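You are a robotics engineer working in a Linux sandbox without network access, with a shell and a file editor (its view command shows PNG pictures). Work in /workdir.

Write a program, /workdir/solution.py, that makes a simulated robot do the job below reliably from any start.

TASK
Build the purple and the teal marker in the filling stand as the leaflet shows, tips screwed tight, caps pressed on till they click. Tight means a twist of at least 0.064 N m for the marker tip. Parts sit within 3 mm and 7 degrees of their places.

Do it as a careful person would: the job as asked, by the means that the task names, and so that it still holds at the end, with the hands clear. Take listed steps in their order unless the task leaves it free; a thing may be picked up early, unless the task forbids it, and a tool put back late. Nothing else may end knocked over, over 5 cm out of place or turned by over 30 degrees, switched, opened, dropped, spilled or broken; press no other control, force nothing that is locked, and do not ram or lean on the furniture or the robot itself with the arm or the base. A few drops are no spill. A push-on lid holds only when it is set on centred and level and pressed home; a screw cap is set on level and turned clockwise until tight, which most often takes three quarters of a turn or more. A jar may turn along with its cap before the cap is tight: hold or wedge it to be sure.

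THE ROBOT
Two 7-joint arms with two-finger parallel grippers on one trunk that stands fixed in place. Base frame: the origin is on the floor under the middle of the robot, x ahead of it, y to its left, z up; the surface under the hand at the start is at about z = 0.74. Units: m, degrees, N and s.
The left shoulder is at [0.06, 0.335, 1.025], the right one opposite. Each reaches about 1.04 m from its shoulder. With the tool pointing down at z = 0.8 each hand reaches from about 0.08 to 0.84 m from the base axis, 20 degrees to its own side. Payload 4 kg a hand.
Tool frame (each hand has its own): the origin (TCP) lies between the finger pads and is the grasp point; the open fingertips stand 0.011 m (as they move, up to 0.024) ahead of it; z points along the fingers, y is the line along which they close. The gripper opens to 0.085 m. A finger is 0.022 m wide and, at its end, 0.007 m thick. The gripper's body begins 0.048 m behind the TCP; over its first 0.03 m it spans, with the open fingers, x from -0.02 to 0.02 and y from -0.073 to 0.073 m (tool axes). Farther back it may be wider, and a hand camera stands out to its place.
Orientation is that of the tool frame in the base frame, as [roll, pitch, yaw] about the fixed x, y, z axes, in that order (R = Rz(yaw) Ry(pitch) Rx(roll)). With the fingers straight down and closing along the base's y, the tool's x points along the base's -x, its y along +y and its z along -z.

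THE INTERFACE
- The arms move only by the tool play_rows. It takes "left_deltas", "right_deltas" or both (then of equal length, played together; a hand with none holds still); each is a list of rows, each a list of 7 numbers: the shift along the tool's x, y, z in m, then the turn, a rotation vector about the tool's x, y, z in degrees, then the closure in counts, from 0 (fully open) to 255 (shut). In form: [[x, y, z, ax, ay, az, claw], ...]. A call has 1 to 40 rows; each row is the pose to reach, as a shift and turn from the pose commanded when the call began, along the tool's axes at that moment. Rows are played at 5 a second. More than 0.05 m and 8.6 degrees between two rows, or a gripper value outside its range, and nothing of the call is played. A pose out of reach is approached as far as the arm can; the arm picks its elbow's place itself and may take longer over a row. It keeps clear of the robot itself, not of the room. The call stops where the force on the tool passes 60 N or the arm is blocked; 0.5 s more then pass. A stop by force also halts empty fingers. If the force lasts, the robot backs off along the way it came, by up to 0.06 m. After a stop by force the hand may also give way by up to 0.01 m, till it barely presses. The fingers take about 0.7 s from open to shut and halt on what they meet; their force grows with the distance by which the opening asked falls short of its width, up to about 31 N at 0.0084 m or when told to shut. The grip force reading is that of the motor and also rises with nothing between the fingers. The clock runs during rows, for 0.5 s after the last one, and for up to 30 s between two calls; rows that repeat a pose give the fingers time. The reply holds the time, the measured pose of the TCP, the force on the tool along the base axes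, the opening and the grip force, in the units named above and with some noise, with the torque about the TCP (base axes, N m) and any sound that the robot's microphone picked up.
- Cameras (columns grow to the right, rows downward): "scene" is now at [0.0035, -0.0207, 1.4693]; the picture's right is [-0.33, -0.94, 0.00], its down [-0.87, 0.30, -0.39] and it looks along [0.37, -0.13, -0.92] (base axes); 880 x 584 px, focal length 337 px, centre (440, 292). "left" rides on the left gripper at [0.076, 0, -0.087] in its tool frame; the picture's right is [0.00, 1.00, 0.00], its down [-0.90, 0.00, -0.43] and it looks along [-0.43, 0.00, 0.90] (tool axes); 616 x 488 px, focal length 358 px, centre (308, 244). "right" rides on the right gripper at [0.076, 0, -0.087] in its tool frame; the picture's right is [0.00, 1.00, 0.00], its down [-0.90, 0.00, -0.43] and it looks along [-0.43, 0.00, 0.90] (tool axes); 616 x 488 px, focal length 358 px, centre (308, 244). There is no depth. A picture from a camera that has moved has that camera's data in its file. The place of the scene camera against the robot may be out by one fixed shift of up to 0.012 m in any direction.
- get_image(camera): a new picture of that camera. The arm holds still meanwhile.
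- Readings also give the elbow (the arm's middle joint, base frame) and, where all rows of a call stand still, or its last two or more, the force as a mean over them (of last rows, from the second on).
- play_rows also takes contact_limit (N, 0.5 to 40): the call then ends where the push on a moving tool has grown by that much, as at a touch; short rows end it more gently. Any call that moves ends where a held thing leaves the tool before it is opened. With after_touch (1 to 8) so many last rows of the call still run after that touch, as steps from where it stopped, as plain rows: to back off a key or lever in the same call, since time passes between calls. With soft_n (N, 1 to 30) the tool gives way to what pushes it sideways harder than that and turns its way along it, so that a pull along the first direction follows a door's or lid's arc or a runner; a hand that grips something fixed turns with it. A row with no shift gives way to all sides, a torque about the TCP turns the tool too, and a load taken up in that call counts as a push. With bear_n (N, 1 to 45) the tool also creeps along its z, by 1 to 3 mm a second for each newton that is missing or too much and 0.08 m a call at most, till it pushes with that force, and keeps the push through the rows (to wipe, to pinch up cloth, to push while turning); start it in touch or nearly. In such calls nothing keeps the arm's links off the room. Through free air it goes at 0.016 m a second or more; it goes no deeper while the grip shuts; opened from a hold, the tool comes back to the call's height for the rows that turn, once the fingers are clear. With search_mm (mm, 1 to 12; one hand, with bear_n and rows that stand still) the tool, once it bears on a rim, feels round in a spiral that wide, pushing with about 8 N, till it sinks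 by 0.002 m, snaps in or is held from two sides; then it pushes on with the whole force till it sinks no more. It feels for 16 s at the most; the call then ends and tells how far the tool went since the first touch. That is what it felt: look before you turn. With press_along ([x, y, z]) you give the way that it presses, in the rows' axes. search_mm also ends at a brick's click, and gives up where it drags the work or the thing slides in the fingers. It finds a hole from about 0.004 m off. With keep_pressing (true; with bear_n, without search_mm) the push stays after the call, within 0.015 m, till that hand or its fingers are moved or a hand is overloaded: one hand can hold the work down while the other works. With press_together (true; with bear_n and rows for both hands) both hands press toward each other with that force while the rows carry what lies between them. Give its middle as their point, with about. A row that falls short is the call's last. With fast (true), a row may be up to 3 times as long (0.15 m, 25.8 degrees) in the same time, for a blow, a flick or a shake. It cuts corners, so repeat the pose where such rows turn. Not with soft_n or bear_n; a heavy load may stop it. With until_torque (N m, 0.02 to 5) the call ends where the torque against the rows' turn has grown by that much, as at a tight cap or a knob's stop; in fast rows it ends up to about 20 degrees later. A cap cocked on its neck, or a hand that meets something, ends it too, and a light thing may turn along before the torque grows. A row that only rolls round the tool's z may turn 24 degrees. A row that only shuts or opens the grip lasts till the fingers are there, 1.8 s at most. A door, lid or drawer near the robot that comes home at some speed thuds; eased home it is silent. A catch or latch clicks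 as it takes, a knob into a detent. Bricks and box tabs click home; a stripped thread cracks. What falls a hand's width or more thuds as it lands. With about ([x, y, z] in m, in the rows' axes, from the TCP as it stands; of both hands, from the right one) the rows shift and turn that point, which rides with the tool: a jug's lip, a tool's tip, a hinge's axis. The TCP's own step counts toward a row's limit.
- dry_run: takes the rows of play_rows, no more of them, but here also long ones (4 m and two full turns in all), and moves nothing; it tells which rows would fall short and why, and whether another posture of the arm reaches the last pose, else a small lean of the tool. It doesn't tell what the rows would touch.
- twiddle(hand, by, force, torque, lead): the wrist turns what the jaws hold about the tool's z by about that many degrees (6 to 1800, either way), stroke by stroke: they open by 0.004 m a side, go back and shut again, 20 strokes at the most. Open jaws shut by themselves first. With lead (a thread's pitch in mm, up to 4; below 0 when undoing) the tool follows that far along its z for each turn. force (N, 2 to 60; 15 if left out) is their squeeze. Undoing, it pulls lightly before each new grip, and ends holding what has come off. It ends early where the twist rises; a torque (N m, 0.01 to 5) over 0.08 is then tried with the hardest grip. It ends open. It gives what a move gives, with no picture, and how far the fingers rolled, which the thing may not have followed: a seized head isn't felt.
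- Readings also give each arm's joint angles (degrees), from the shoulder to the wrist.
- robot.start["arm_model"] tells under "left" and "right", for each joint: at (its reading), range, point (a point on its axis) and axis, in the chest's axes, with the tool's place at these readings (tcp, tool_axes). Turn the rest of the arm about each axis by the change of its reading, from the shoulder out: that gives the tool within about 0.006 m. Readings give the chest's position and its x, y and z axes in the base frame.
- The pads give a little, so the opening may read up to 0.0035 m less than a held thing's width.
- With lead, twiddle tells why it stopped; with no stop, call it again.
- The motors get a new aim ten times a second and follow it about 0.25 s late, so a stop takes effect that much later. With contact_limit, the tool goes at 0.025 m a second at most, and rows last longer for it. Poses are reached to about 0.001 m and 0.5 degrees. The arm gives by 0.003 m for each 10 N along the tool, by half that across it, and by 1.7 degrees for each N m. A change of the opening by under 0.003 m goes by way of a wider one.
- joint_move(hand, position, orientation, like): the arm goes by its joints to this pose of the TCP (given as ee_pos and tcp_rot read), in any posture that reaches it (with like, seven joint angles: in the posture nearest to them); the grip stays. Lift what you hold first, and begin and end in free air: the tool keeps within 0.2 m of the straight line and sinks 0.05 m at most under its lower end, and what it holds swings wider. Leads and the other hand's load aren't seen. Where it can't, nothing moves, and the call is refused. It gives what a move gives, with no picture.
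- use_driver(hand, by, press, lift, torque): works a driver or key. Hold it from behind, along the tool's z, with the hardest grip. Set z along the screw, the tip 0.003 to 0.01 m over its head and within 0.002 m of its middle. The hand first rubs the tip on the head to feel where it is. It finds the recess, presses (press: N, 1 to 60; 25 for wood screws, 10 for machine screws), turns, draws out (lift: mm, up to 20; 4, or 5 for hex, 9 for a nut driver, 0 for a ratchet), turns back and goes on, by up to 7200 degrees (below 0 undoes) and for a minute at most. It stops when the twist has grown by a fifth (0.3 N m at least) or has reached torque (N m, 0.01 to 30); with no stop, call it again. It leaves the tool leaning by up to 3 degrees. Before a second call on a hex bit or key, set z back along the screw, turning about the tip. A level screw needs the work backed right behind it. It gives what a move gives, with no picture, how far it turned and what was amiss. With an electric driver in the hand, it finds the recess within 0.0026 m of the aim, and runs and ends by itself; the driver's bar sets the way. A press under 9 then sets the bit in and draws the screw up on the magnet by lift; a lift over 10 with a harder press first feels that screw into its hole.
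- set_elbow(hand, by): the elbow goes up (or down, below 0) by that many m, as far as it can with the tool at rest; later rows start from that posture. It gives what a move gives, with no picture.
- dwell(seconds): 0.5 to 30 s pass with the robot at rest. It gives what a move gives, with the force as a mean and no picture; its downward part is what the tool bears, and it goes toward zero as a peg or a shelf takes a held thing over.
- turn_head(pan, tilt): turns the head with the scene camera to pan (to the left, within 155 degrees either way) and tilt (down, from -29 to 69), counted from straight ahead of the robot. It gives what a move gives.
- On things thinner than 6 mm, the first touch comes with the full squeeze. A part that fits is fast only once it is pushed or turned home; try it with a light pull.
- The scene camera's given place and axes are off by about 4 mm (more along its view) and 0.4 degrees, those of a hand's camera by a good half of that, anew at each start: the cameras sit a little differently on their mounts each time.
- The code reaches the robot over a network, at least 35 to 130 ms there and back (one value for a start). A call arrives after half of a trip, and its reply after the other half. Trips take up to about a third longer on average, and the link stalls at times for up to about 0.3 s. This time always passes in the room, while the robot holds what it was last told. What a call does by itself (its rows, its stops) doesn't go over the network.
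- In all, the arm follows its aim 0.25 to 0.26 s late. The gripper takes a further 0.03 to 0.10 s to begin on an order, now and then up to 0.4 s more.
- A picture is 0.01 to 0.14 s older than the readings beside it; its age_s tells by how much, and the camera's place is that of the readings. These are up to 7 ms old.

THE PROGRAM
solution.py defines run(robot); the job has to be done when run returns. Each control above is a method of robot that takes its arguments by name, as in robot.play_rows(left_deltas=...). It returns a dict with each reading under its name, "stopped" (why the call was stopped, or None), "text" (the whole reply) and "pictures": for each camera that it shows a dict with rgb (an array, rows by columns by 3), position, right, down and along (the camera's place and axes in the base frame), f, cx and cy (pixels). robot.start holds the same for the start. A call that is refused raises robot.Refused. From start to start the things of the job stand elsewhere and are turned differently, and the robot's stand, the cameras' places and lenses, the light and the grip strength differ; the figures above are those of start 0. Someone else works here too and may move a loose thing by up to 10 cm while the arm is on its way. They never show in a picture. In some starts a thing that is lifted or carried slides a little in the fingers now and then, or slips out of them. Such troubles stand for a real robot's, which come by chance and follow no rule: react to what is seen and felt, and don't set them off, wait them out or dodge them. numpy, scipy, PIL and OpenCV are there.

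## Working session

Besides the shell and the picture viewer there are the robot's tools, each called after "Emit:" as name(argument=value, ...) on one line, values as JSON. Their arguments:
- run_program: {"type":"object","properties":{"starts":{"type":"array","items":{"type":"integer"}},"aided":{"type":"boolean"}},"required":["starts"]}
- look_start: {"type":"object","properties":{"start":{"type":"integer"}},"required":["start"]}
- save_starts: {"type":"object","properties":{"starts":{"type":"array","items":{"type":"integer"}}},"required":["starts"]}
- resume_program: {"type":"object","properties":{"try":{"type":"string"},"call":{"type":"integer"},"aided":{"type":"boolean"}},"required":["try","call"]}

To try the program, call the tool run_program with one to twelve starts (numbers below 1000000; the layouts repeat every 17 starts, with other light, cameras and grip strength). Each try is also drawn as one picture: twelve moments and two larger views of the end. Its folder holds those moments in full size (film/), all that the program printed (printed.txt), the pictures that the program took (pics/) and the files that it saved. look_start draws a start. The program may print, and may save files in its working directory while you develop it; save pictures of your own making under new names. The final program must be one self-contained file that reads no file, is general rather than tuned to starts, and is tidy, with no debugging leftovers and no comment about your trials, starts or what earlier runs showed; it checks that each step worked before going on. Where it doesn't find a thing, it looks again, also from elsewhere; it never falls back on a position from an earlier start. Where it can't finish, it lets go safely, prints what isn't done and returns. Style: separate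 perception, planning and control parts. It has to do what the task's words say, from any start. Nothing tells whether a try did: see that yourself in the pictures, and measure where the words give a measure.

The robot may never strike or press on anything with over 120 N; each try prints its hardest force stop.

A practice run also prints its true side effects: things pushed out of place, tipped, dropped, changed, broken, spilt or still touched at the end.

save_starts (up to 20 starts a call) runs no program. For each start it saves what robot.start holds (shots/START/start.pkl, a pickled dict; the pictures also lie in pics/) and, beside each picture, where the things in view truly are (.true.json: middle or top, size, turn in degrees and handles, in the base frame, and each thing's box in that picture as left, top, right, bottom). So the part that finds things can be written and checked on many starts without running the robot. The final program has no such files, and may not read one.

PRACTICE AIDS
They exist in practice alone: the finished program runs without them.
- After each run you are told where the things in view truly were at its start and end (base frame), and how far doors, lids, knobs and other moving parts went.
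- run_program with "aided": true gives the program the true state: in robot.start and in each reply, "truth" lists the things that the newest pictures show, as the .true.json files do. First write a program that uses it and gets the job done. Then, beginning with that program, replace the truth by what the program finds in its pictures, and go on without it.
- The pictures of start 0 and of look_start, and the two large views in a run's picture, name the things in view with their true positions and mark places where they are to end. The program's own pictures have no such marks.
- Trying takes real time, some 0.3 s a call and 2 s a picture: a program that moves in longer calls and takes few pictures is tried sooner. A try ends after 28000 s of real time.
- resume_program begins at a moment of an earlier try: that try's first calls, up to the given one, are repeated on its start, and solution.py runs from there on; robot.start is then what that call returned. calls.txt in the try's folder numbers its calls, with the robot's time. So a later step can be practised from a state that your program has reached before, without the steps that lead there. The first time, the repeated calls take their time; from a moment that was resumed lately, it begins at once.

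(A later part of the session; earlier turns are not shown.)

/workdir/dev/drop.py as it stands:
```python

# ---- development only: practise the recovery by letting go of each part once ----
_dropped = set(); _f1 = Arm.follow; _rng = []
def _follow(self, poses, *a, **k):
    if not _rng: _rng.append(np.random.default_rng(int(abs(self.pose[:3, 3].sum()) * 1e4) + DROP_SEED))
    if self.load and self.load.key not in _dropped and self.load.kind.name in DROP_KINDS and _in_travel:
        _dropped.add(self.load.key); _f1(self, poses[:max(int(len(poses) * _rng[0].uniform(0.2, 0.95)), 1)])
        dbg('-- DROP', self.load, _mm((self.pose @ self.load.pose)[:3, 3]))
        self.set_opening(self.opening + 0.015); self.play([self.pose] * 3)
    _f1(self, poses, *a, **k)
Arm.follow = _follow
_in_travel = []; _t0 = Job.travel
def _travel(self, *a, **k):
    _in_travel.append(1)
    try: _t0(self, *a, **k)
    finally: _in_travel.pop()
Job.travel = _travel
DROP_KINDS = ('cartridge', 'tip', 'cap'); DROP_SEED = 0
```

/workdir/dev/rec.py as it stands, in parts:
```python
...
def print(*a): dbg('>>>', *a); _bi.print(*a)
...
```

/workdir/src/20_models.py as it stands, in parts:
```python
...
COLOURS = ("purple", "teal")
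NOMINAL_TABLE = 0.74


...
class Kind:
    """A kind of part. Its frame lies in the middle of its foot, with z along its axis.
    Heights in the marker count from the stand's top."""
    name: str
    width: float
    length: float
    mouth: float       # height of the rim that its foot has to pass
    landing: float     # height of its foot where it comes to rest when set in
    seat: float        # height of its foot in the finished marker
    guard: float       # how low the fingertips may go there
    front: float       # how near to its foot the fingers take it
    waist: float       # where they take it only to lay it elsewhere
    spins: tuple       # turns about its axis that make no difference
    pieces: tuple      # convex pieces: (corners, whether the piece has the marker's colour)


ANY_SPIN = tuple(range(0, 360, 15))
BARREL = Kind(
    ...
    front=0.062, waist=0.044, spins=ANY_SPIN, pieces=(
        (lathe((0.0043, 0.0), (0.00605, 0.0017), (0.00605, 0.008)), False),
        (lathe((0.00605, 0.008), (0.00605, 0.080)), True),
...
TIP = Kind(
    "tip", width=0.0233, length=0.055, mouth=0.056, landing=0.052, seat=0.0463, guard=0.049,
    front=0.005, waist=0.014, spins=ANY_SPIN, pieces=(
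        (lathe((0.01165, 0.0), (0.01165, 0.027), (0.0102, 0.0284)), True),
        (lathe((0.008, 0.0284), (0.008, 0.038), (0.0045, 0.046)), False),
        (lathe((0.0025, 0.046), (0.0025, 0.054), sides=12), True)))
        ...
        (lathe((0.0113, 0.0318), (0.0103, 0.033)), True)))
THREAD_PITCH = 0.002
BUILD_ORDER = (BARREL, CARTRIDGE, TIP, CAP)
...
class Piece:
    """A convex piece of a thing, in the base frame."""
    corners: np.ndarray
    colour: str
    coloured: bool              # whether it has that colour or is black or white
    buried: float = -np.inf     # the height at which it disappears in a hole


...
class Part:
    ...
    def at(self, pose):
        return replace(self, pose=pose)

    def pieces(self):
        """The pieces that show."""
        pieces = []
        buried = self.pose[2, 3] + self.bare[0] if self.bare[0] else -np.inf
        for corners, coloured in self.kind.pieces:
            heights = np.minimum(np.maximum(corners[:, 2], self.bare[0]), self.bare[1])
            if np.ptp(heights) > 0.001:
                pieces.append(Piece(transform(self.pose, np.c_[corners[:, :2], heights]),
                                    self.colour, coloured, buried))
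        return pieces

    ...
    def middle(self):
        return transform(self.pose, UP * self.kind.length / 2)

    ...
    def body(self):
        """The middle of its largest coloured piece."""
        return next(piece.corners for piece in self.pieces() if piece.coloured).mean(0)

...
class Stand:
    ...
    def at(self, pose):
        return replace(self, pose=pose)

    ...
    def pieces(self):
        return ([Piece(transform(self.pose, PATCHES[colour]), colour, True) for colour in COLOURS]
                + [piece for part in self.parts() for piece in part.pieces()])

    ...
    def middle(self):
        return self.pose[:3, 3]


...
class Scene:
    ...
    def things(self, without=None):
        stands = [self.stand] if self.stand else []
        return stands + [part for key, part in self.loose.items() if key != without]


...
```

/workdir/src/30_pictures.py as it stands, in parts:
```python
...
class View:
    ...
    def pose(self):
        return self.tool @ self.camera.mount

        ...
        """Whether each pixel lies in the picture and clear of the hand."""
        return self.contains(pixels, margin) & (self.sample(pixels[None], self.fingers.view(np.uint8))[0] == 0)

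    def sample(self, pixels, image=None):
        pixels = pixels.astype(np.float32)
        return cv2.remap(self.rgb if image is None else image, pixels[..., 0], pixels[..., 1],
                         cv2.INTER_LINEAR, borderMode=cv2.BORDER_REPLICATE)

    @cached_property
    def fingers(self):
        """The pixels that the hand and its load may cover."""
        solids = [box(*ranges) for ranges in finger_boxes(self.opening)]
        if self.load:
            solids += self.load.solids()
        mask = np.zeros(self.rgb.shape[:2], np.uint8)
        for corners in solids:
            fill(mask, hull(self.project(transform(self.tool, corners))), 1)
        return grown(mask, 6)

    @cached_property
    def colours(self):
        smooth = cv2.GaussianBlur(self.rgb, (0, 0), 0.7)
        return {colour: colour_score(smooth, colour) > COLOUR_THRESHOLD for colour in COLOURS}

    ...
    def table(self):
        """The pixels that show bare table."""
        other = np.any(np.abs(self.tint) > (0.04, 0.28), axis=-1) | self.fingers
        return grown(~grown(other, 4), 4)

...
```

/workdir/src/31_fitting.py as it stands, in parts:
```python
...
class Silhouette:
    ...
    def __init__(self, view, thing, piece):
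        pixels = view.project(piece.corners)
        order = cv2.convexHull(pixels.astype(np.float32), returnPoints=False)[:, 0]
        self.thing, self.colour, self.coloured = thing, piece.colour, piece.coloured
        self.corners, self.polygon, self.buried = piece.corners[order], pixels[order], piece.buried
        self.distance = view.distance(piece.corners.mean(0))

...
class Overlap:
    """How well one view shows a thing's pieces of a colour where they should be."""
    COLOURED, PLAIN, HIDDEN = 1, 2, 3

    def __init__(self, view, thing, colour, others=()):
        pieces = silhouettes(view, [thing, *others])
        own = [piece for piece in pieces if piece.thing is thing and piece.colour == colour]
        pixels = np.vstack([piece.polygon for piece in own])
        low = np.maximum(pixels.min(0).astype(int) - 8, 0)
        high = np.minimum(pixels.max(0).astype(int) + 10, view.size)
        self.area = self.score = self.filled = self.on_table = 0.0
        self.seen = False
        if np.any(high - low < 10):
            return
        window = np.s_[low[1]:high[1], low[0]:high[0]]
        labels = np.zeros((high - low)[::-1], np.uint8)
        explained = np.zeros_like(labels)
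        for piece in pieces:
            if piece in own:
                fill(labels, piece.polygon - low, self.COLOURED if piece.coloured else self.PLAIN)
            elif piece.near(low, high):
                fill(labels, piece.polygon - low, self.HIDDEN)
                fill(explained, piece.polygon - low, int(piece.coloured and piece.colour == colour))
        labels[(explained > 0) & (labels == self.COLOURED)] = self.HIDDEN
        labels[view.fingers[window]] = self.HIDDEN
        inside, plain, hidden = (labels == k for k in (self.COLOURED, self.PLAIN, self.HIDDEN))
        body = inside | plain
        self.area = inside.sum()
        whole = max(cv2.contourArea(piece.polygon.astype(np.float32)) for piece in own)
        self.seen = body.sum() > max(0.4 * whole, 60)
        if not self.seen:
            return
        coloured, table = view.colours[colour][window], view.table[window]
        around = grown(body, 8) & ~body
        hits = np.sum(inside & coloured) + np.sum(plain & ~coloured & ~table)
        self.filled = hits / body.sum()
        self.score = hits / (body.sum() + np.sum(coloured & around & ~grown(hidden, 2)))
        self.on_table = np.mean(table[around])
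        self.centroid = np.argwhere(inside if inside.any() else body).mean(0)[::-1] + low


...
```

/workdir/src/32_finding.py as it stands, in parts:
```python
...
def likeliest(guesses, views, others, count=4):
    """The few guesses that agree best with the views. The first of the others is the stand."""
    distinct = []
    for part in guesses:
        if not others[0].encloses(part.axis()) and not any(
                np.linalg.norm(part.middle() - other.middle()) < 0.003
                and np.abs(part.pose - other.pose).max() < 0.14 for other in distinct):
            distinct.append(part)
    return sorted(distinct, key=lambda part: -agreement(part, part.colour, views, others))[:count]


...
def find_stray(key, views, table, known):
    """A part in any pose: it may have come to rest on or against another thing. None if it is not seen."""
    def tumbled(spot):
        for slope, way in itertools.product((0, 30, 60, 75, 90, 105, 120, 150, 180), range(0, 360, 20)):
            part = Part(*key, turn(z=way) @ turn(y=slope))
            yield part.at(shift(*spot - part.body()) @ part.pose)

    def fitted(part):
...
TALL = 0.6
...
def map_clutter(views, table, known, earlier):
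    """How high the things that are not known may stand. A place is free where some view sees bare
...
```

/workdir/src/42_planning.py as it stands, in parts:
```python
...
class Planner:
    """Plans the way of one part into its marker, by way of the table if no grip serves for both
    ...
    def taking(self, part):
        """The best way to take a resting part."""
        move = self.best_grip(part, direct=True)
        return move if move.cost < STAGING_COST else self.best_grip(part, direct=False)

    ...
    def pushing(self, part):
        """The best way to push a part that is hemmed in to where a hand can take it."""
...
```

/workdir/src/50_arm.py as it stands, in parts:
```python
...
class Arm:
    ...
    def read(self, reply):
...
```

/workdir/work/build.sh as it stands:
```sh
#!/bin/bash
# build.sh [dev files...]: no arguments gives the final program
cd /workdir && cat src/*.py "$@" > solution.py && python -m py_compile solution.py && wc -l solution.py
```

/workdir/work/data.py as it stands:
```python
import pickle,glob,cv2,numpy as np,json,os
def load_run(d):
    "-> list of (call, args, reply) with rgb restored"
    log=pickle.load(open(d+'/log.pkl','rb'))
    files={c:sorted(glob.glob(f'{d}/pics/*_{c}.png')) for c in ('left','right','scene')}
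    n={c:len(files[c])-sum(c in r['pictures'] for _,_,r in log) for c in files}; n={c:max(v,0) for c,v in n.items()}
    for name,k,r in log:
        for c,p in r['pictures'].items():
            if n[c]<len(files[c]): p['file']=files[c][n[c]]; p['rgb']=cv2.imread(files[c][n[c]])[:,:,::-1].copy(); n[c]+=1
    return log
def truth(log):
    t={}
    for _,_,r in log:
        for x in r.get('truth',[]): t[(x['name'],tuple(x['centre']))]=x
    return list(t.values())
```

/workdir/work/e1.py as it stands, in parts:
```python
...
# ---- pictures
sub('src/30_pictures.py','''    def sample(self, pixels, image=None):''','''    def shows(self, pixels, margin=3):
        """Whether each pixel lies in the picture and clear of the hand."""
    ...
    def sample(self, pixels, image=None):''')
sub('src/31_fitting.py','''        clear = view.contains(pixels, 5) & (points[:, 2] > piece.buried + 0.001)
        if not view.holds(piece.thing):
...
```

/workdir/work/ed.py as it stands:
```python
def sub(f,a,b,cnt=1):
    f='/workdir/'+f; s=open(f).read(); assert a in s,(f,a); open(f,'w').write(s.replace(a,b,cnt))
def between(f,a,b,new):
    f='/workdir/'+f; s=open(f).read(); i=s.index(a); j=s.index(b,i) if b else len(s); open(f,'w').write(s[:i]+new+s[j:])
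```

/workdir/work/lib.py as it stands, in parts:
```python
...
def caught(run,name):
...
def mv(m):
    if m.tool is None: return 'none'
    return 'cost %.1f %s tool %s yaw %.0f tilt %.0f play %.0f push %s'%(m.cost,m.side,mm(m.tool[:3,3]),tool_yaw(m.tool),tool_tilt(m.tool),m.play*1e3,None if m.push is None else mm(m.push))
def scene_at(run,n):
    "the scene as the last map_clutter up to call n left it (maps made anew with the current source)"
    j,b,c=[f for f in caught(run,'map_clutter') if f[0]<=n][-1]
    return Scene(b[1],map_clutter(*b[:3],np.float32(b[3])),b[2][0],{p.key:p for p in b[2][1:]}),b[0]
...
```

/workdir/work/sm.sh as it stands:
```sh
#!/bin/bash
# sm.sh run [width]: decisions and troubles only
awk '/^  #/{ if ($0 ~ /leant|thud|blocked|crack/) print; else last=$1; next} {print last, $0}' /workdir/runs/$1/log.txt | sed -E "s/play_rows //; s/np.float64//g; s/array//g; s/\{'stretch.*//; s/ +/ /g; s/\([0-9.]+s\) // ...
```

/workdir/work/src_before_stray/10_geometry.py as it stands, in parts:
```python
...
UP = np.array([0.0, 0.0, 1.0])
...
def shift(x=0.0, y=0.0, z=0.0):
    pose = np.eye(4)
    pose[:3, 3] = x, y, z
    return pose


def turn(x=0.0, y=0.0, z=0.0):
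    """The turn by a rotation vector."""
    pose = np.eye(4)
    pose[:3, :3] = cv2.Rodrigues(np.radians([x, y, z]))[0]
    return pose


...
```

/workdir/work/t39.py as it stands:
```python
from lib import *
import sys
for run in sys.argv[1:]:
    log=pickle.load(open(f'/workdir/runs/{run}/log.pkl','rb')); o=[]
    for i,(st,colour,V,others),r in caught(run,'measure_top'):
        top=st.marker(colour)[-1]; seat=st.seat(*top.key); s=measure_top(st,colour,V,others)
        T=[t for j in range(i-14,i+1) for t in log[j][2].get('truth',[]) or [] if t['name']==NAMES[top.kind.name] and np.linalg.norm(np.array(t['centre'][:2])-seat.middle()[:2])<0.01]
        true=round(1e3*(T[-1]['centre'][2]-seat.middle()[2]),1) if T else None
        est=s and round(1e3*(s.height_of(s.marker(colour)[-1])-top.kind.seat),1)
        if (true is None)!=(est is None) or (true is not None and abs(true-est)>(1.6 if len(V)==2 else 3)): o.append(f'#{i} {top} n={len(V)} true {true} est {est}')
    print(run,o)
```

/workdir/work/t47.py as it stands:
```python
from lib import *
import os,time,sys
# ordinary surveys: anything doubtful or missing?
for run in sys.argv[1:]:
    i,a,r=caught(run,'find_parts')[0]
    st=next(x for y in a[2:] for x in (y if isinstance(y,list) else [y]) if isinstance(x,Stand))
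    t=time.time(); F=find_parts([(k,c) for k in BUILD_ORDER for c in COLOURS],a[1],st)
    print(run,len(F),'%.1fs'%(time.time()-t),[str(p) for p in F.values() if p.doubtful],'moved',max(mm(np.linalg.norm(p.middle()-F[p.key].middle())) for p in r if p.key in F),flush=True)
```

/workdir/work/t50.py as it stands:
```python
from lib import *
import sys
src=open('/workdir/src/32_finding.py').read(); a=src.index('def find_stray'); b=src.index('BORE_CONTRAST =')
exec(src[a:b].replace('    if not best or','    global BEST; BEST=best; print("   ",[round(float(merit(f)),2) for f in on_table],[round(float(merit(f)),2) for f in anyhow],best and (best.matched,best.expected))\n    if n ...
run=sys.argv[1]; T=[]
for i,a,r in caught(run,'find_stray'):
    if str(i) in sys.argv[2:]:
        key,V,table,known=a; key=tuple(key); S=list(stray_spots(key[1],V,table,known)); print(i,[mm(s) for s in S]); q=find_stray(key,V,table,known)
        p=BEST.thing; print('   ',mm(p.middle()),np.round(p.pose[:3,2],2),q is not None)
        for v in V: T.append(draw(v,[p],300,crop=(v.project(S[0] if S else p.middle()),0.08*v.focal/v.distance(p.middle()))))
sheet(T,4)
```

View /workdir/work/a.png

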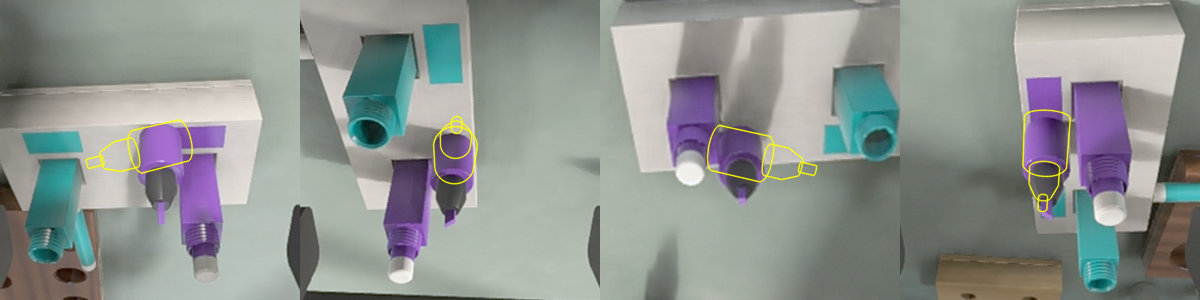

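```bash
cd /workdir/work; python - <<'EOF'
from ed import *
import re
f='/workdir/src/20_models.py'; s=open(f).read()
a=s.index('ANY_SPIN = '); b=s.index('THREAD_PITCH')
k=s[a:b].replace('(0.0045, 0.046)), False)','(0.0045, 0.046)), BLACK)').replace(', False)',', WHITE)').replace(', True)',', COLOURED)')
s=s[:a]+k+s[b:]
s=s.replace('''NOMINAL_TABLE = 0.74
''','''COLOURED, WHITE, BLACK, HIDDEN = 1, 2, 3, 4    # the shades of the pieces that things are made of
NOMINAL_TABLE = 0.74
''').replace("(corners, whether the piece has the marker's colour)","(corners, shade)")
s=s.replace('''    colour: str
    coloured: bool              # whether it has that colour or is black or white
    buried: float = -np.inf     # the height at which it disappears in a hole
''','''    colour: str                 # of the marker that it belongs to
    shade: int
    buried: float = -np.inf     # the height at which it disappears in a hole
''').replace('for corners, coloured in self.kind.pieces','for corners, shade in self.kind.pieces').replace('self.colour, coloured, buried','self.colour, shade, buried')
s=s.replace('colour, True) for colour in COLOURS]','colour, COLOURED) for colour in COLOURS]').replace('if piece.coloured).mean(0)','if piece.shade == COLOURED).mean(0)')
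open(f,'w').write(s)
F='src/31_fitting.py'
sub(F,'self.thing, self.colour, self.coloured = thing, piece.colour, piece.coloured','self.thing, self.colour, self.shade = thing, piece.colour, piece.shade\n        self.coloured = piece.shade == COLOURED')
sub(F,'''where they should be."""
    COLOURED, PLAIN, HIDDEN = 1, 2, 3
''','''where they should be."""
''')
sub(F,'self.COLOURED if piece.coloured else self.PLAIN','piece.shade')
between(F,'''        inside, plain, hidden =''','''        self.area = inside''','''        inside, white, black, hidden = (labels == shade for shade in (COLOURED, WHITE, BLACK, HIDDEN))
        body = inside | white | black
''')
sub(F,'np.sum(plain & ~coloured & ~table)','np.sum((white | black & view.dark[window]) & ~coloured & ~table)')
s=open('/workdir/'+F).read().replace('self.HIDDEN','HIDDEN').replace('self.COLOURED','COLOURED'); open('/workdir/'+F,'w').write(s)
sub('src/30_pictures.py','''    @cached_property
    def wood(self):''','''    @cached_property
    def dark(self):
        """The pixels that are clearly darker than the table."""
        brightness = self.rgb.sum(-1)
        return brightness < 0.8 * np.median(brightness[self.table | ~self.table.any()])

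    @cached_property
    def wood(self):''')
sub('src/32_finding.py','''        for slope, way in itertools.product((0, 30, 60, 75, 90, 105, 120, 150, 180), range(0, 360, 20)):
            part = Part(*key, turn(z=way) @ turn(y=slope))
            yield part.at(shift(*spot - part.body()) @ part.pose)
''','''        for slope, way, lift in itertools.product(
                (0, 30, 60, 75, 90, 105, 120, 150, 180), range(0, 360, 20), (0.0, 0.007)):
            part = Part(*key, turn(z=way) @ turn(y=slope))
            yield part.at(shift(*spot + lift * UP - part.body()) @ part.pose)
''')
sub('src/32_finding.py','''                np.linalg.norm(part.middle() - other.middle()) < 0.003
                and np.abs(part.pose - other.pose).max() < 0.14 for other in distinct):''','''                np.linalg.norm(part.pose[:3, 3] - other.pose[:3, 3]) < 0.003
                and part.pose[:3, 2] @ other.pose[:3, 2] > 0.99 for other in distinct):''')
EOF
time python t50.py 023_start1 54 104 155 && (python t47.py 017_start1[012] 017_start10 017_start11 017_start12 017_start3 017_start5 017_start8 020_start0 020_start1 020_start5 2>&1 | grep -v -e Trace -e File -e "^ " -e Error & python t47.py 018_start{9,12,13,14,15,16} 019_start{2,4,6,7}; wait) | tr '\n' ';'
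```

```text
54 [array([443.1,  80.4, 785.7]), array([429.7,  45.1, 749.7])]
    [0.24, 0.25, 0.18, 0.27] [0.0, 0.78, 0.0, 1.21, 0.0, 0.0, 0.0, 0.21, 0.22, 0.0, 0.0, 0.0] (array([82, 70, 41, 88]), array([114, 110,  66, 115]))
    [437.9  78.4 805.7] [ 0. -0.  1.] True
104 [array([443.2,  80.1, 785.7]), array([429.8,  45.7, 749.7])]
    [0.24, 0.24, 0.17, 0.25] [1.2, 0.76, 0.0, 0.0, 0.0, 0.0, 0.0, 0.22, 0.2, 0.14, 0.0, 0.0] (array([83, 82, 46, 69]), array([114, 111,  66, 112]))
    [437.8  78.5 805.8] [ 0. -0.  1.] True
155 [array([443.2,  80.3, 785.7]), array([429.6,  45.1, 749.7])]
    [0.21, 0.29, 0.2, 0.31] [0.78, 0.0, 1.23, 0.0, 0.0, 0.0, 0.0, 0.22, 0.0, 0.0, 0.17, 0.0] (array([86, 80, 46, 81]), array([114, 111,  66, 115]))
    [438.   78.5 805.8] [0.01 0.   1.  ] True
018_start9 8 3.5s [] moved 0.1;018_start12 8 3.8s [] moved 0.0;018_start13 8 3.4s [] moved 0.1;018_start14 8 3.3s [] moved 0.1;018_start15 8 3.1s [] moved 0.0;018_start16 8 3.3s [] moved 0.0;019_start2 8 3.3s [] moved 0.0;019_start4 8 3.5s [] moved 0.3;019_start6 8 3.5s [] moved 0.0;019_start7 8 3.7s [] moved 0.1;
real	0m13.243s
user	0m13.254s
sys	0m0.196s
```

```bash
cd /workdir/work; (python t47.py 017_start10 017_start11 017_start12 017_start3 017_start5 017_start8 020_start0 020_start1 020_start5 020_start14 2>&1 | tr '\n' ';' > o1.txt & python t39.py 018_start9 018_start12 018_start13 018_start14 2>&1 | tail -12 > o2.txt; wait); cat o1.txt; echo; cat o2.txt; python -c "
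from lib import *
sc,V=scene_at('023_start1',40); i,a,r=caught('023_start1','find_stray')[0]; key=(TIP,'purple'); p=find_stray(key,*a[1:]); sc.loose[key]=p
sc.clutter=map_clutter(V+a[1],sc.table,sc.things(),TALL); P=Planner(sc,key,'right'); print(mv(P.taking(p)),mv(P.pushing(p)))"
```

```text
017_start10 8 3.1s [] moved 0.0;017_start11 8 3.2s [] moved 0.0;017_start12 8 3.8s [] moved 0.1;017_start3 8 3.5s [] moved 0.0;017_start5 8 3.9s [] moved 0.0;017_start8 8 3.5s [] moved 0.0;020_start0 8 3.8s [] moved 0.0;020_start1 8 3.9s ['teal tip'] moved 0.0;020_start5 8 3.8s [] moved 0.1;020_start14 8 3.5s [] moved 0.1;
018_start9 []
018_start12 []
018_start13 ['#293 teal tip n=2 true 0.9 est -1.1']
018_start14 ['#265 teal tip n=2 true 1.0 est -1.1']
cost 3.3 right tool [442.2  70.9 808.1] yaw 120 tilt 45 play 16 push None cost 12.3 left tool [407.4  56.6 805.1] yaw 110 tilt 24 play 16 push [26.4  9.4  0. ]
```

```bash
cd /workdir; sed -i "s/^DROP_KINDS = .*/DROP_KINDS = ('barrel', 'cartridge', 'tip', 'cap'); DROP_SEED = 1/" dev/drop.py; work/build.sh dev/rec.py dev/hooks.py dev/drop.py
```

```text
2337 solution.py
```

Emit:
run_program(starts=[3,8,9,10,11,12], aided=true)

```text
start 3: the program ran to its end; ended at 1481 s after 817 calls; force stops 0; side effects: none; picture: runs/025_start3/film.png
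truly, at the start (base frame, m): filling stand middle [0.516, 0.06, 0.759], turned -58.0 degrees; marker barrel middle [0.635, -0.074, 0.751], turned -83.0 degrees; ink cartridge middle [0.686, 0.054, 0.79], turned -69.0 degrees; marker barrel middle [0.609, -0.159, 0.751], turned -123.0 degrees; ink cartridge middle [0.666, 0.106, 0.79], turned -69.0 degrees; marker tip middle [0.449, -0.096, 0.767], turned -88.0 degrees; marker cap middle [0.765, -0.093, 0.756], turned 100.0 degrees; marker tip middle [0.56, -0.067, 0.767], turned 158.0 degrees; marker cap middle [0.659, -0.251, 0.756], turned 55.0 degrees; communion board middle [0.6, 0.295, 0.752], turned -90.0 degrees; cartridge block middle [0.676, 0.08, 0.754], turned -69.0 degrees; communion cup middle [0.725, 0.25, 0.759], turned -90.0 degrees; communion cup middle [0.73, 0.185, 0.759], turned -90.0 degrees; communion cup middle [0.73, 0.315, 0.759], turned -90.0 degrees; communion cup middle [0.725, 0.38, 0.759], turned -90.0 degrees; flask cap middle [0.565, 0.485, 0.748], turned 90.0 degrees
truly, at the end (base frame, m): filling stand middle [0.512, 0.059, 0.759], turned -66.0 degrees; marker barrel middle [0.496, 0.096, 0.791], turned -66.0 degrees; marker barrel middle [0.528, 0.023, 0.791], turned 24.0 degrees; marker tip middle [0.496, 0.096, 0.852], turned -81.0 degrees; marker cap middle [0.496, 0.096, 0.869], turned 79.0 degrees; marker tip middle [0.528, 0.023, 0.852], turned 75.0 degrees; marker cap middle [0.528, 0.023, 0.869], turned 83.0 degrees; communion board middle [0.6, 0.295, 0.752], turned -90.0 degrees; flask cap middle [0.565, 0.485, 0.748], turned 90.0 degrees
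teal barrel: it slipped out of the fingers
purple barrel: it slipped out of the fingers
purple cartridge: it slipped out of the fingers
teal cartridge: it slipped out of the fingers
purple tip: it slipped out of the fingers
purple tip: it slipped out of the fingers
teal tip: it slipped out of the fingers
purple cap: it slipped out of the fingers
teal cap: it slipped out of the fingers
Both markers are built.

start 8: the program ran to its end; ended at 1522 s after 870 calls; force stops 0; side effects: none; picture: runs/025_start8/film.png
truly, at the start (base frame, m): filling stand middle [0.469, 0.019, 0.759], turned -9.0 degrees; marker barrel middle [0.569, -0.089, 0.751], turned -86.0 degrees; ink cartridge middle [0.68, 0.012, 0.79], turned -88.0 degrees; marker barrel middle [0.439, -0.147, 0.751], turned -81.0 degrees; ink cartridge middle [0.678, 0.068, 0.79], turned -88.0 degrees; marker tip middle [0.587, -0.171, 0.767], turned 103.0 degrees; marker cap middle [0.552, -0.225, 0.756], turned -16.0 degrees; marker tip middle [0.614, 0.131, 0.767], turned -111.0 degrees; marker cap middle [0.608, 0.032, 0.756], turned -27.0 degrees; communion board middle [0.55, 0.295, 0.752], turned -90.0 degrees; communion cup middle [0.68, 0.185, 0.759], turned -90.0 degrees; communion cup middle [0.675, 0.25, 0.759], turned -90.0 degrees; cartridge block middle [0.679, 0.04, 0.754], turned -88.0 degrees; communion cup middle [0.68, 0.315, 0.759], turned -90.0 degrees; marker leaflet middle [0.856, -0.153, 0.873], turned -92.0 degrees; communion cup middle [0.675, 0.38, 0.759], turned -90.0 degrees
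truly, at the end (base frame, m): filling stand middle [0.469, 0.019, 0.759], turned -9.0 degrees; marker barrel middle [0.43, 0.025, 0.791], turned 172.0 degrees; marker barrel middle [0.509, 0.013, 0.791], turned 171.0 degrees; marker tip middle [0.43, 0.025, 0.852], turned 48.0 degrees; marker cap middle [0.43, 0.025, 0.869], turned -10.0 degrees; marker tip middle [0.509, 0.013, 0.852], turned 26.0 degrees; marker cap middle [0.509, 0.013, 0.869], turned 51.0 degrees; communion board middle [0.55, 0.295, 0.752], turned -90.0 degrees; flask cap middle [0.515, 0.485, 0.748], turned 90.0 degrees
teal barrel: it slipped out of the fingers
purple barrel: it slipped out of the fingers
purple barrel: something has been moved
teal cartridge: it slipped out of the fingers
purple cartridge: it slipped out of the fingers
teal tip: it slipped out of the fingers
purple tip: it slipped out of the fingers
teal cap: it slipped out of the fingers
purple cap: it slipped out of the fingers
Both markers are built.

start 9: the program ran to its end; ended at 2155 s after 1264 calls; force stops 0; side effects: none; picture: runs/025_start9/film.png
truly, at the start (base frame, m): filling stand middle [0.44, 0.089, 0.759], turned -17.0 degrees; marker barrel middle [0.475, -0.012, 0.751], turned -101.0 degrees; ink cartridge middle [0.583, 0.005, 0.79], turned -82.0 degrees; marker barrel middle [0.508, -0.123, 0.751], turned -90.0 degrees; ink cartridge middle [0.575, 0.06, 0.79], turned -82.0 degrees; marker tip middle [0.573, -0.185, 0.767], turned 163.0 degrees; marker cap middle [0.699, -0.162, 0.756], turned 175.0 degrees; marker tip middle [0.645, 0.026, 0.767], turned 81.0 degrees; marker cap middle [0.617, -0.094, 0.756], turned 5.0 degrees; communion board middle [0.55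, 0.295, 0.752], turned -90.0 degrees; communion cup middle [0.675, 0.25, 0.759], turned -90.0 degrees; communion cup middle [0.68, 0.185, 0.759], turned -90.0 degrees; communion cup middle [0.68, 0.315, 0.759], turned -90.0 degrees; cartridge block middle [0.579, 0.033, 0.754], turned -82.0 degrees; communion cup middle [0.675, 0.38, 0.759], turned -90.0 degrees; juice flask middle [0.605, 0.485, 0.779], turned -90.0 degrees
truly, at the end (base frame, m): filling stand middle [0.44, 0.095, 0.759], turned -27.0 degrees; marker barrel middle [0.404, 0.113, 0.791], turned 63.0 degrees; ink cartridge middle [0.404, 0.112, 0.804], turned -114.0 degrees; marker barrel middle [0.476, 0.077, 0.791], turned -118.0 degrees; marker tip middle [0.445, 0.063, 0.79], turned 21.0 degrees; marker cap middle [0.699, -0.162, 0.756], turned 175.0 degrees; marker tip middle [0.476, 0.077, 0.852], turned -178.0 degrees; marker cap middle [0.476, 0.077, 0.869], turned -95.0 degrees; communion board middle [0.55, 0.295, 0.752], turned -90.0 degrees; flask cap middle [0.515, 0.485, 0.748], turned 90.0 degrees
teal barrel: it slipped out of the fingers
purple barrel: it slipped out of the fingers
purple cartridge: it slipped out of the fingers
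teal cartridge: it slipped out of the fingers
teal cartridge: it slipped out of the fingers
teal tip: it slipped out of the fingers
purple tip: it slipped out of the fingers
purple tip: it is not to be seen
purple tip: it is not to be seen
purple tip: it is not to be seen
purple tip: it is not to be seen
purple tip: it is not to be seen
teal cap: it slipped out of the fingers
teal cap: something has been moved
Not done: purple tip, purple cap.

start 10: the program ran to its end; ended at 1444 s after 792 calls; force stops 0; side effects: none; picture: runs/025_start10/film.png
truly, at the start (base frame, m): filling stand middle [0.492, 0.05, 0.759], turned -22.0 degrees; marker barrel middle [0.51, -0.049, 0.751], turned -83.0 degrees; ink cartridge middle [0.661, 0.067, 0.79], turned -119.0 degrees; marker barrel middle [0.64, -0.141, 0.751], turned -66.0 degrees; ink cartridge middle [0.688, 0.116, 0.79], turned -119.0 degrees; marker tip middle [0.554, -0.112, 0.767], turned 46.0 degrees; marker cap middle [0.305, -0.037, 0.756], turned -105.0 degrees; marker tip middle [0.662, -0.062, 0.767], turned -129.0 degrees; marker cap middle [0.731, -0.167, 0.756], turned 119.0 degrees; communion board middle [0.55, 0.295, 0.752], turned -90.0 degrees; communion cup middle [0.68, 0.185, 0.759], turned -90.0 degrees; communion cup middle [0.675, 0.25, 0.759], turned -90.0 degrees; cartridge block middle [0.675, 0.092, 0.754], turned -119.0 degrees; communion cup middle [0.68, 0.315, 0.759], turned -90.0 degrees; communion cup middle [0.675, 0.38, 0.759], turned -90.0 degrees; brass cross middle [0.69, 0.445, 0.792], turned -90.0 degrees
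truly, at the end (base frame, m): filling stand middle [0.491, 0.048, 0.759], turned -22.0 degrees; marker barrel middle [0.454, 0.063, 0.791], turned 159.0 degrees; ink cartridge middle [0.454, 0.063, 0.804], turned -145.0 degrees; marker barrel middle [0.528, 0.033, 0.791], turned -22.0 degrees; ink cartridge middle [0.528, 0.034, 0.804], turned -74.0 degrees; marker tip middle [0.454, 0.063, 0.852], turned 51.0 degrees; marker cap middle [0.454, 0.063, 0.869], turned 39.0 degrees; marker tip middle [0.528, 0.033, 0.852], turned -128.0 degrees; marker cap middle [0.528, 0.033, 0.869], turned 92.0 degrees; communion board middle [0.55, 0.295, 0.752], turned -90.0 degrees; flask cap middle [0.515, 0.485, 0.748], turned 90.0 degrees
teal barrel: it slipped out of the fingers
purple barrel: it slipped out of the fingers
purple cartridge: it slipped out of the fingers
teal cartridge: it slipped out of the fingers
purple tip: it slipped out of the fingers
teal tip: it slipped out of the fingers
purple cap: it slipped out of the fingers
teal cap: it slipped out of the fingers
Both markers are built.

start 11: the program ran to its end; ended at 1634 s after 919 calls; force stops 0; side effects: none; picture: runs/025_start11/film.png
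truly, at the start (base frame, m): filling stand middle [0.5, 0.058, 0.759], turned -55.0 degrees; marker barrel middle [0.705, -0.063, 0.751], turned -95.0 degrees; ink cartridge middle [0.672, 0.065, 0.79], turned -74.0 degrees; marker barrel middle [0.656, -0.015, 0.751], turned -90.0 degrees; ink cartridge middle [0.657, 0.119, 0.79], turned -74.0 degrees; marker tip middle [0.589, -0.081, 0.767], turned 102.0 degrees; marker cap middle [0.67, -0.236, 0.756], turned -98.0 degrees; marker tip middle [0.685, -0.297, 0.767], turned 135.0 degrees; marker cap middle [0.784, 0.103, 0.756], turned 48.0 degrees; communion board middle [0.6, 0.295, 0.752], turned -90.0 degrees; cartridge block middle [0.665, 0.092, 0.754], turned -74.0 degrees; communion cup middle [0.73, 0.185, 0.759], turned -90.0 degrees; communion cup middle [0.725, 0.25, 0.759], turned -90.0 degrees
truly, at the end (base frame, m): filling stand middle [0.5, 0.058, 0.759], turned -71.0 degrees; marker barrel middle [0.487, 0.096, 0.791], turned 19.0 degrees; marker barrel middle [0.514, 0.021, 0.791], turned -71.0 degrees; ink cartridge middle [0.514, 0.021, 0.804], turned -73.0 degrees; marker tip middle [0.487, 0.096, 0.852], turned 109.0 degrees; marker cap middle [0.487, 0.096, 0.869], turned 140.0 degrees; marker tip middle [0.514, 0.021, 0.852], turned 62.0 degrees; marker cap middle [0.514, 0.021, 0.869], turned -99.0 degrees; communion board middle [0.6, 0.295, 0.752], turned -90.0 degrees; flask cap middle [0.565, 0.485, 0.748], turned 90.0 degrees
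purple barrel: it slipped out of the fingers
purple barrel: it slipped out of the fingers
purple barrel: it slipped out of the fingers
teal barrel: it slipped out of the fingers
purple barrel: it slipped out of the fingers
purple barrel: it is not where it was
purple cartridge: it slipped out of the fingers
teal cartridge: it slipped out of the fingers
teal tip: it slipped out of the fingers
purple tip: it slipped out of the fingers
purple cap: it slipped out of the fingers
teal cap: it slipped out of the fingers
Both markers are built.

start 12: the program ran to its end; ended at 1683 s after 977 calls; force stops 0; side effects: none; picture: runs/025_start12/film.png
truly, at the start (base frame, m): filling stand middle [0.506, 0.093, 0.759], turned 4.0 degrees; marker barrel middle [0.468, 0.004, 0.751], turned -62.0 degrees; ink cartridge middle [0.645, -0.003, 0.79], turned -80.0 degrees; marker barrel middle [0.696, -0.082, 0.751], turned -90.0 degrees; ink cartridge middle [0.635, 0.052, 0.79], turned -80.0 degrees; marker tip middle [0.62, -0.18, 0.767], turned 45.0 degrees; marker cap middle [0.706, 0.036, 0.756], turned 35.0 degrees; marker tip middle [0.732, 0.087, 0.767], turned -71.0 degrees; marker cap middle [0.672, -0.176, 0.756], turned 21.0 degrees; communion board middle [0.6, 0.295, 0.752], turned -90.0 degrees; cartridge block middle [0.64, 0.025, 0.754], turned -80.0 degrees
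truly, at the end (base frame, m): filling stand middle [0.505, 0.087, 0.759], turned -5.0 degrees; marker barrel middle [0.465, 0.09, 0.791], turned -5.0 degrees; marker barrel middle [0.544, 0.083, 0.791], turned -5.0 degrees; ink cartridge middle [0.544, 0.084, 0.804], turned 174.0 degrees; marker tip middle [0.465, 0.09, 0.852], turned -152.0 degrees; marker cap middle [0.465, 0.09, 0.869], turned 24.0 degrees; marker tip middle [0.682, 0.041, 0.751], turned 174.0 degrees; marker cap middle [0.672, -0.176, 0.756], turned 21.0 degrees; communion board middle [0.6, 0.295, 0.752], turned -90.0 degrees; flask cap middle [0.565, 0.485, 0.748], turned 90.0 degrees
purple barrel: it slipped out of the fingers
teal barrel: it slipped out of the fingers
purple cartridge: it slipped out of the fingers
teal cartridge: it slipped out of the fingers
purple tip: it slipped out of the fingers
teal tip: it slipped out of the fingers
teal tip: there is no room for the hand
teal tip: there is no room for the hand
teal tip: there is no room for the hand
teal tip: there is no room for the hand
teal tip: there is no room for the hand
purple cap: it slipped out of the fingers
Not done: teal tip, teal cap.
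```

```bash
cd /workdir/work; cat t38.py | head -20; python t38.py 025_start3 025_start9 025_start11 025_start12 025_start10 2>&1 | cut -c1-260; grep -c leant ../runs/025*/log.txt | tr '\n' ' '
```

```text
from lib import *
import sys,pickle
# when does the stand move?
for run in sys.argv[1:]:
    log=pickle.load(open(f'/workdir/runs/{run}/log.pkl','rb')); last=None; out=[]
    for i,(n,k,r) in enumerate(log):
        for t in r.get('truth',[]) or []:
            if t['name']=='filling stand':
                p=np.array([*np.array(t['centre'][:2])*1e3,t['yaw']])
                if last is not None and np.abs(wrap(p-last[1])).max()>1.5:
                    out.append('#%d-%d %s %s'%(last[0],i,wrap(p-last[1]).round(),sorted({log[j][0] if log[j][0]!='play_rows' else ('search' if 'search_mm' in log[j][1] else 'bear' if 'bear_n' in log[j][1] else 'rows') for j in range(last[0],i)}-{'get_image','set_elbow'})))
                last=(i,p)
    E=np.array([[r['right_elbow'][1],r['left_elbow'][1]] for n,k,r in log[2:] if 'right_elbow' in r])
    print(run,'elbows %.2f %.2f'%(E[8:,0].min(),E[8:,1].max()),out)
025_start3 elbows -0.44 0.38 ["#467-468 [-4. -1. -8.] ['twiddle']"]
025_start9 elbows -0.35 0.41 ["#577-578 [  0.   6. -10.] ['twiddle']"]
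025_start11 elbows -0.46 0.42 ["#613-614 [ 4.  3. -9.] ['twiddle']", "#735-736 [-4. -3. -7.] ['twiddle']"]
025_start12 elbows -0.40 0.40 ["#187-188 [-1. -2. -1.] ['dwell']", "#448-449 [ 0. -4. -8.] ['twiddle']"]
025_start10 elbows -0.38 0.40 []
../runs/025_start10/log.txt:0 ../runs/025_start11/log.txt:0 ../runs/025_start12/log.txt:0 ../runs/025_start3/log.txt:0 ../runs/025_start8/log.txt:0 ../runs/025_start9/log.txt:0 
```

```bash
cd /workdir/work; ./sm.sh 025_start9 130 | grep -A14 "DROP purple tip" | grep -v -e fit_marker -e find_stand | head -14; ./sm.sh 025_start12 130 | grep -A12 "DROP teal tip" | grep -v -e fit_marker -e find_stand
```

```text
#600 -- DROP purple tip [460.2 15.2 897. ]
 #601 t=1022.3 l 3 [0.4598 0.0176 0.928] [179.7 -11.3 -82.7] F [0.5 0.2 0.5] w 0.0386 J [40 28 11 94 -18 53 63] E [0.22 0.2 1.39] 
#602 >>> purple tip: it slipped out of the fingers
#604 == survey purple tip
#620 * find_parts teal cap [616 -94 756] | purple cap [699 -161 756] MISSING purple tip
#620 * measure_top None
#620 == search purple tip
#635 * find_stray None
#652 * find_stray None
#671 * find_parts teal cap [616 -94 756] | purple cap [699 -161 756] MISSING purple tip
#671 * measure_top None
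#469 -- DROP teal tip [711.2 83.2 901. ]
#471 >>> teal tip: it slipped out of the fingers
#473 == survey teal tip
#493 * find_parts teal cap [672 -176 756] | purple cap [707 36 756] | teal tip [685 18 751] lying -86?
#493 == search teal tip
#506 * find_stray teal tip [684.9 17.4 751.4] heading -86 TRUE-EST [-0.9 -0.4 0.6] tilt 90/90
#506 == push cost 42.5 right teal tip tool [694.4 -32.9 766.8] yaw -176 tilt 24 lean 0 spin None lying True PUSH [-1.8 27.9 0. ] 
#511 * track_resting [684.3 17.2 751.4] moved [-0.6 -0.2 0. ] 2.9 TRUE-EST [-0.3 -0.2 0.6] tilt 90/90
#513 * track_resting [684. 17.5 751.4] moved [-0.3 0.4 0. ] 0.4 TRUE-EST [0. -0.5 0.6] tilt 90/90
#516 * track_resting [683.7 17.8 751.4] moved [-0.3 0.3 0. ] 0.3 TRUE-EST [0.3 -0.8 0.6] tilt 90/90
#521 == survey teal tip
```

```bash
cd /workdir; ls; wc -l src/*.py; cat work/build.sh
```

```text
__pycache__
dev
pics
runs
shots
solution.py
src
start0
work
   116 src/10_geometry.py
   240 src/20_models.py
   154 src/30_pictures.py
   251 src/31_fitting.py
   247 src/32_finding.py
   159 src/33_checking.py
   231 src/41_paths.py
   239 src/42_planning.py
   142 src/50_arm.py
   433 src/60_job.py
  2212 total
#!/bin/bash
# build.sh [dev files...]: no arguments gives the final program
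cd /workdir && cat src/*.py "$@" > solution.py && python -m py_compile solution.py && wc -l solution.py
```

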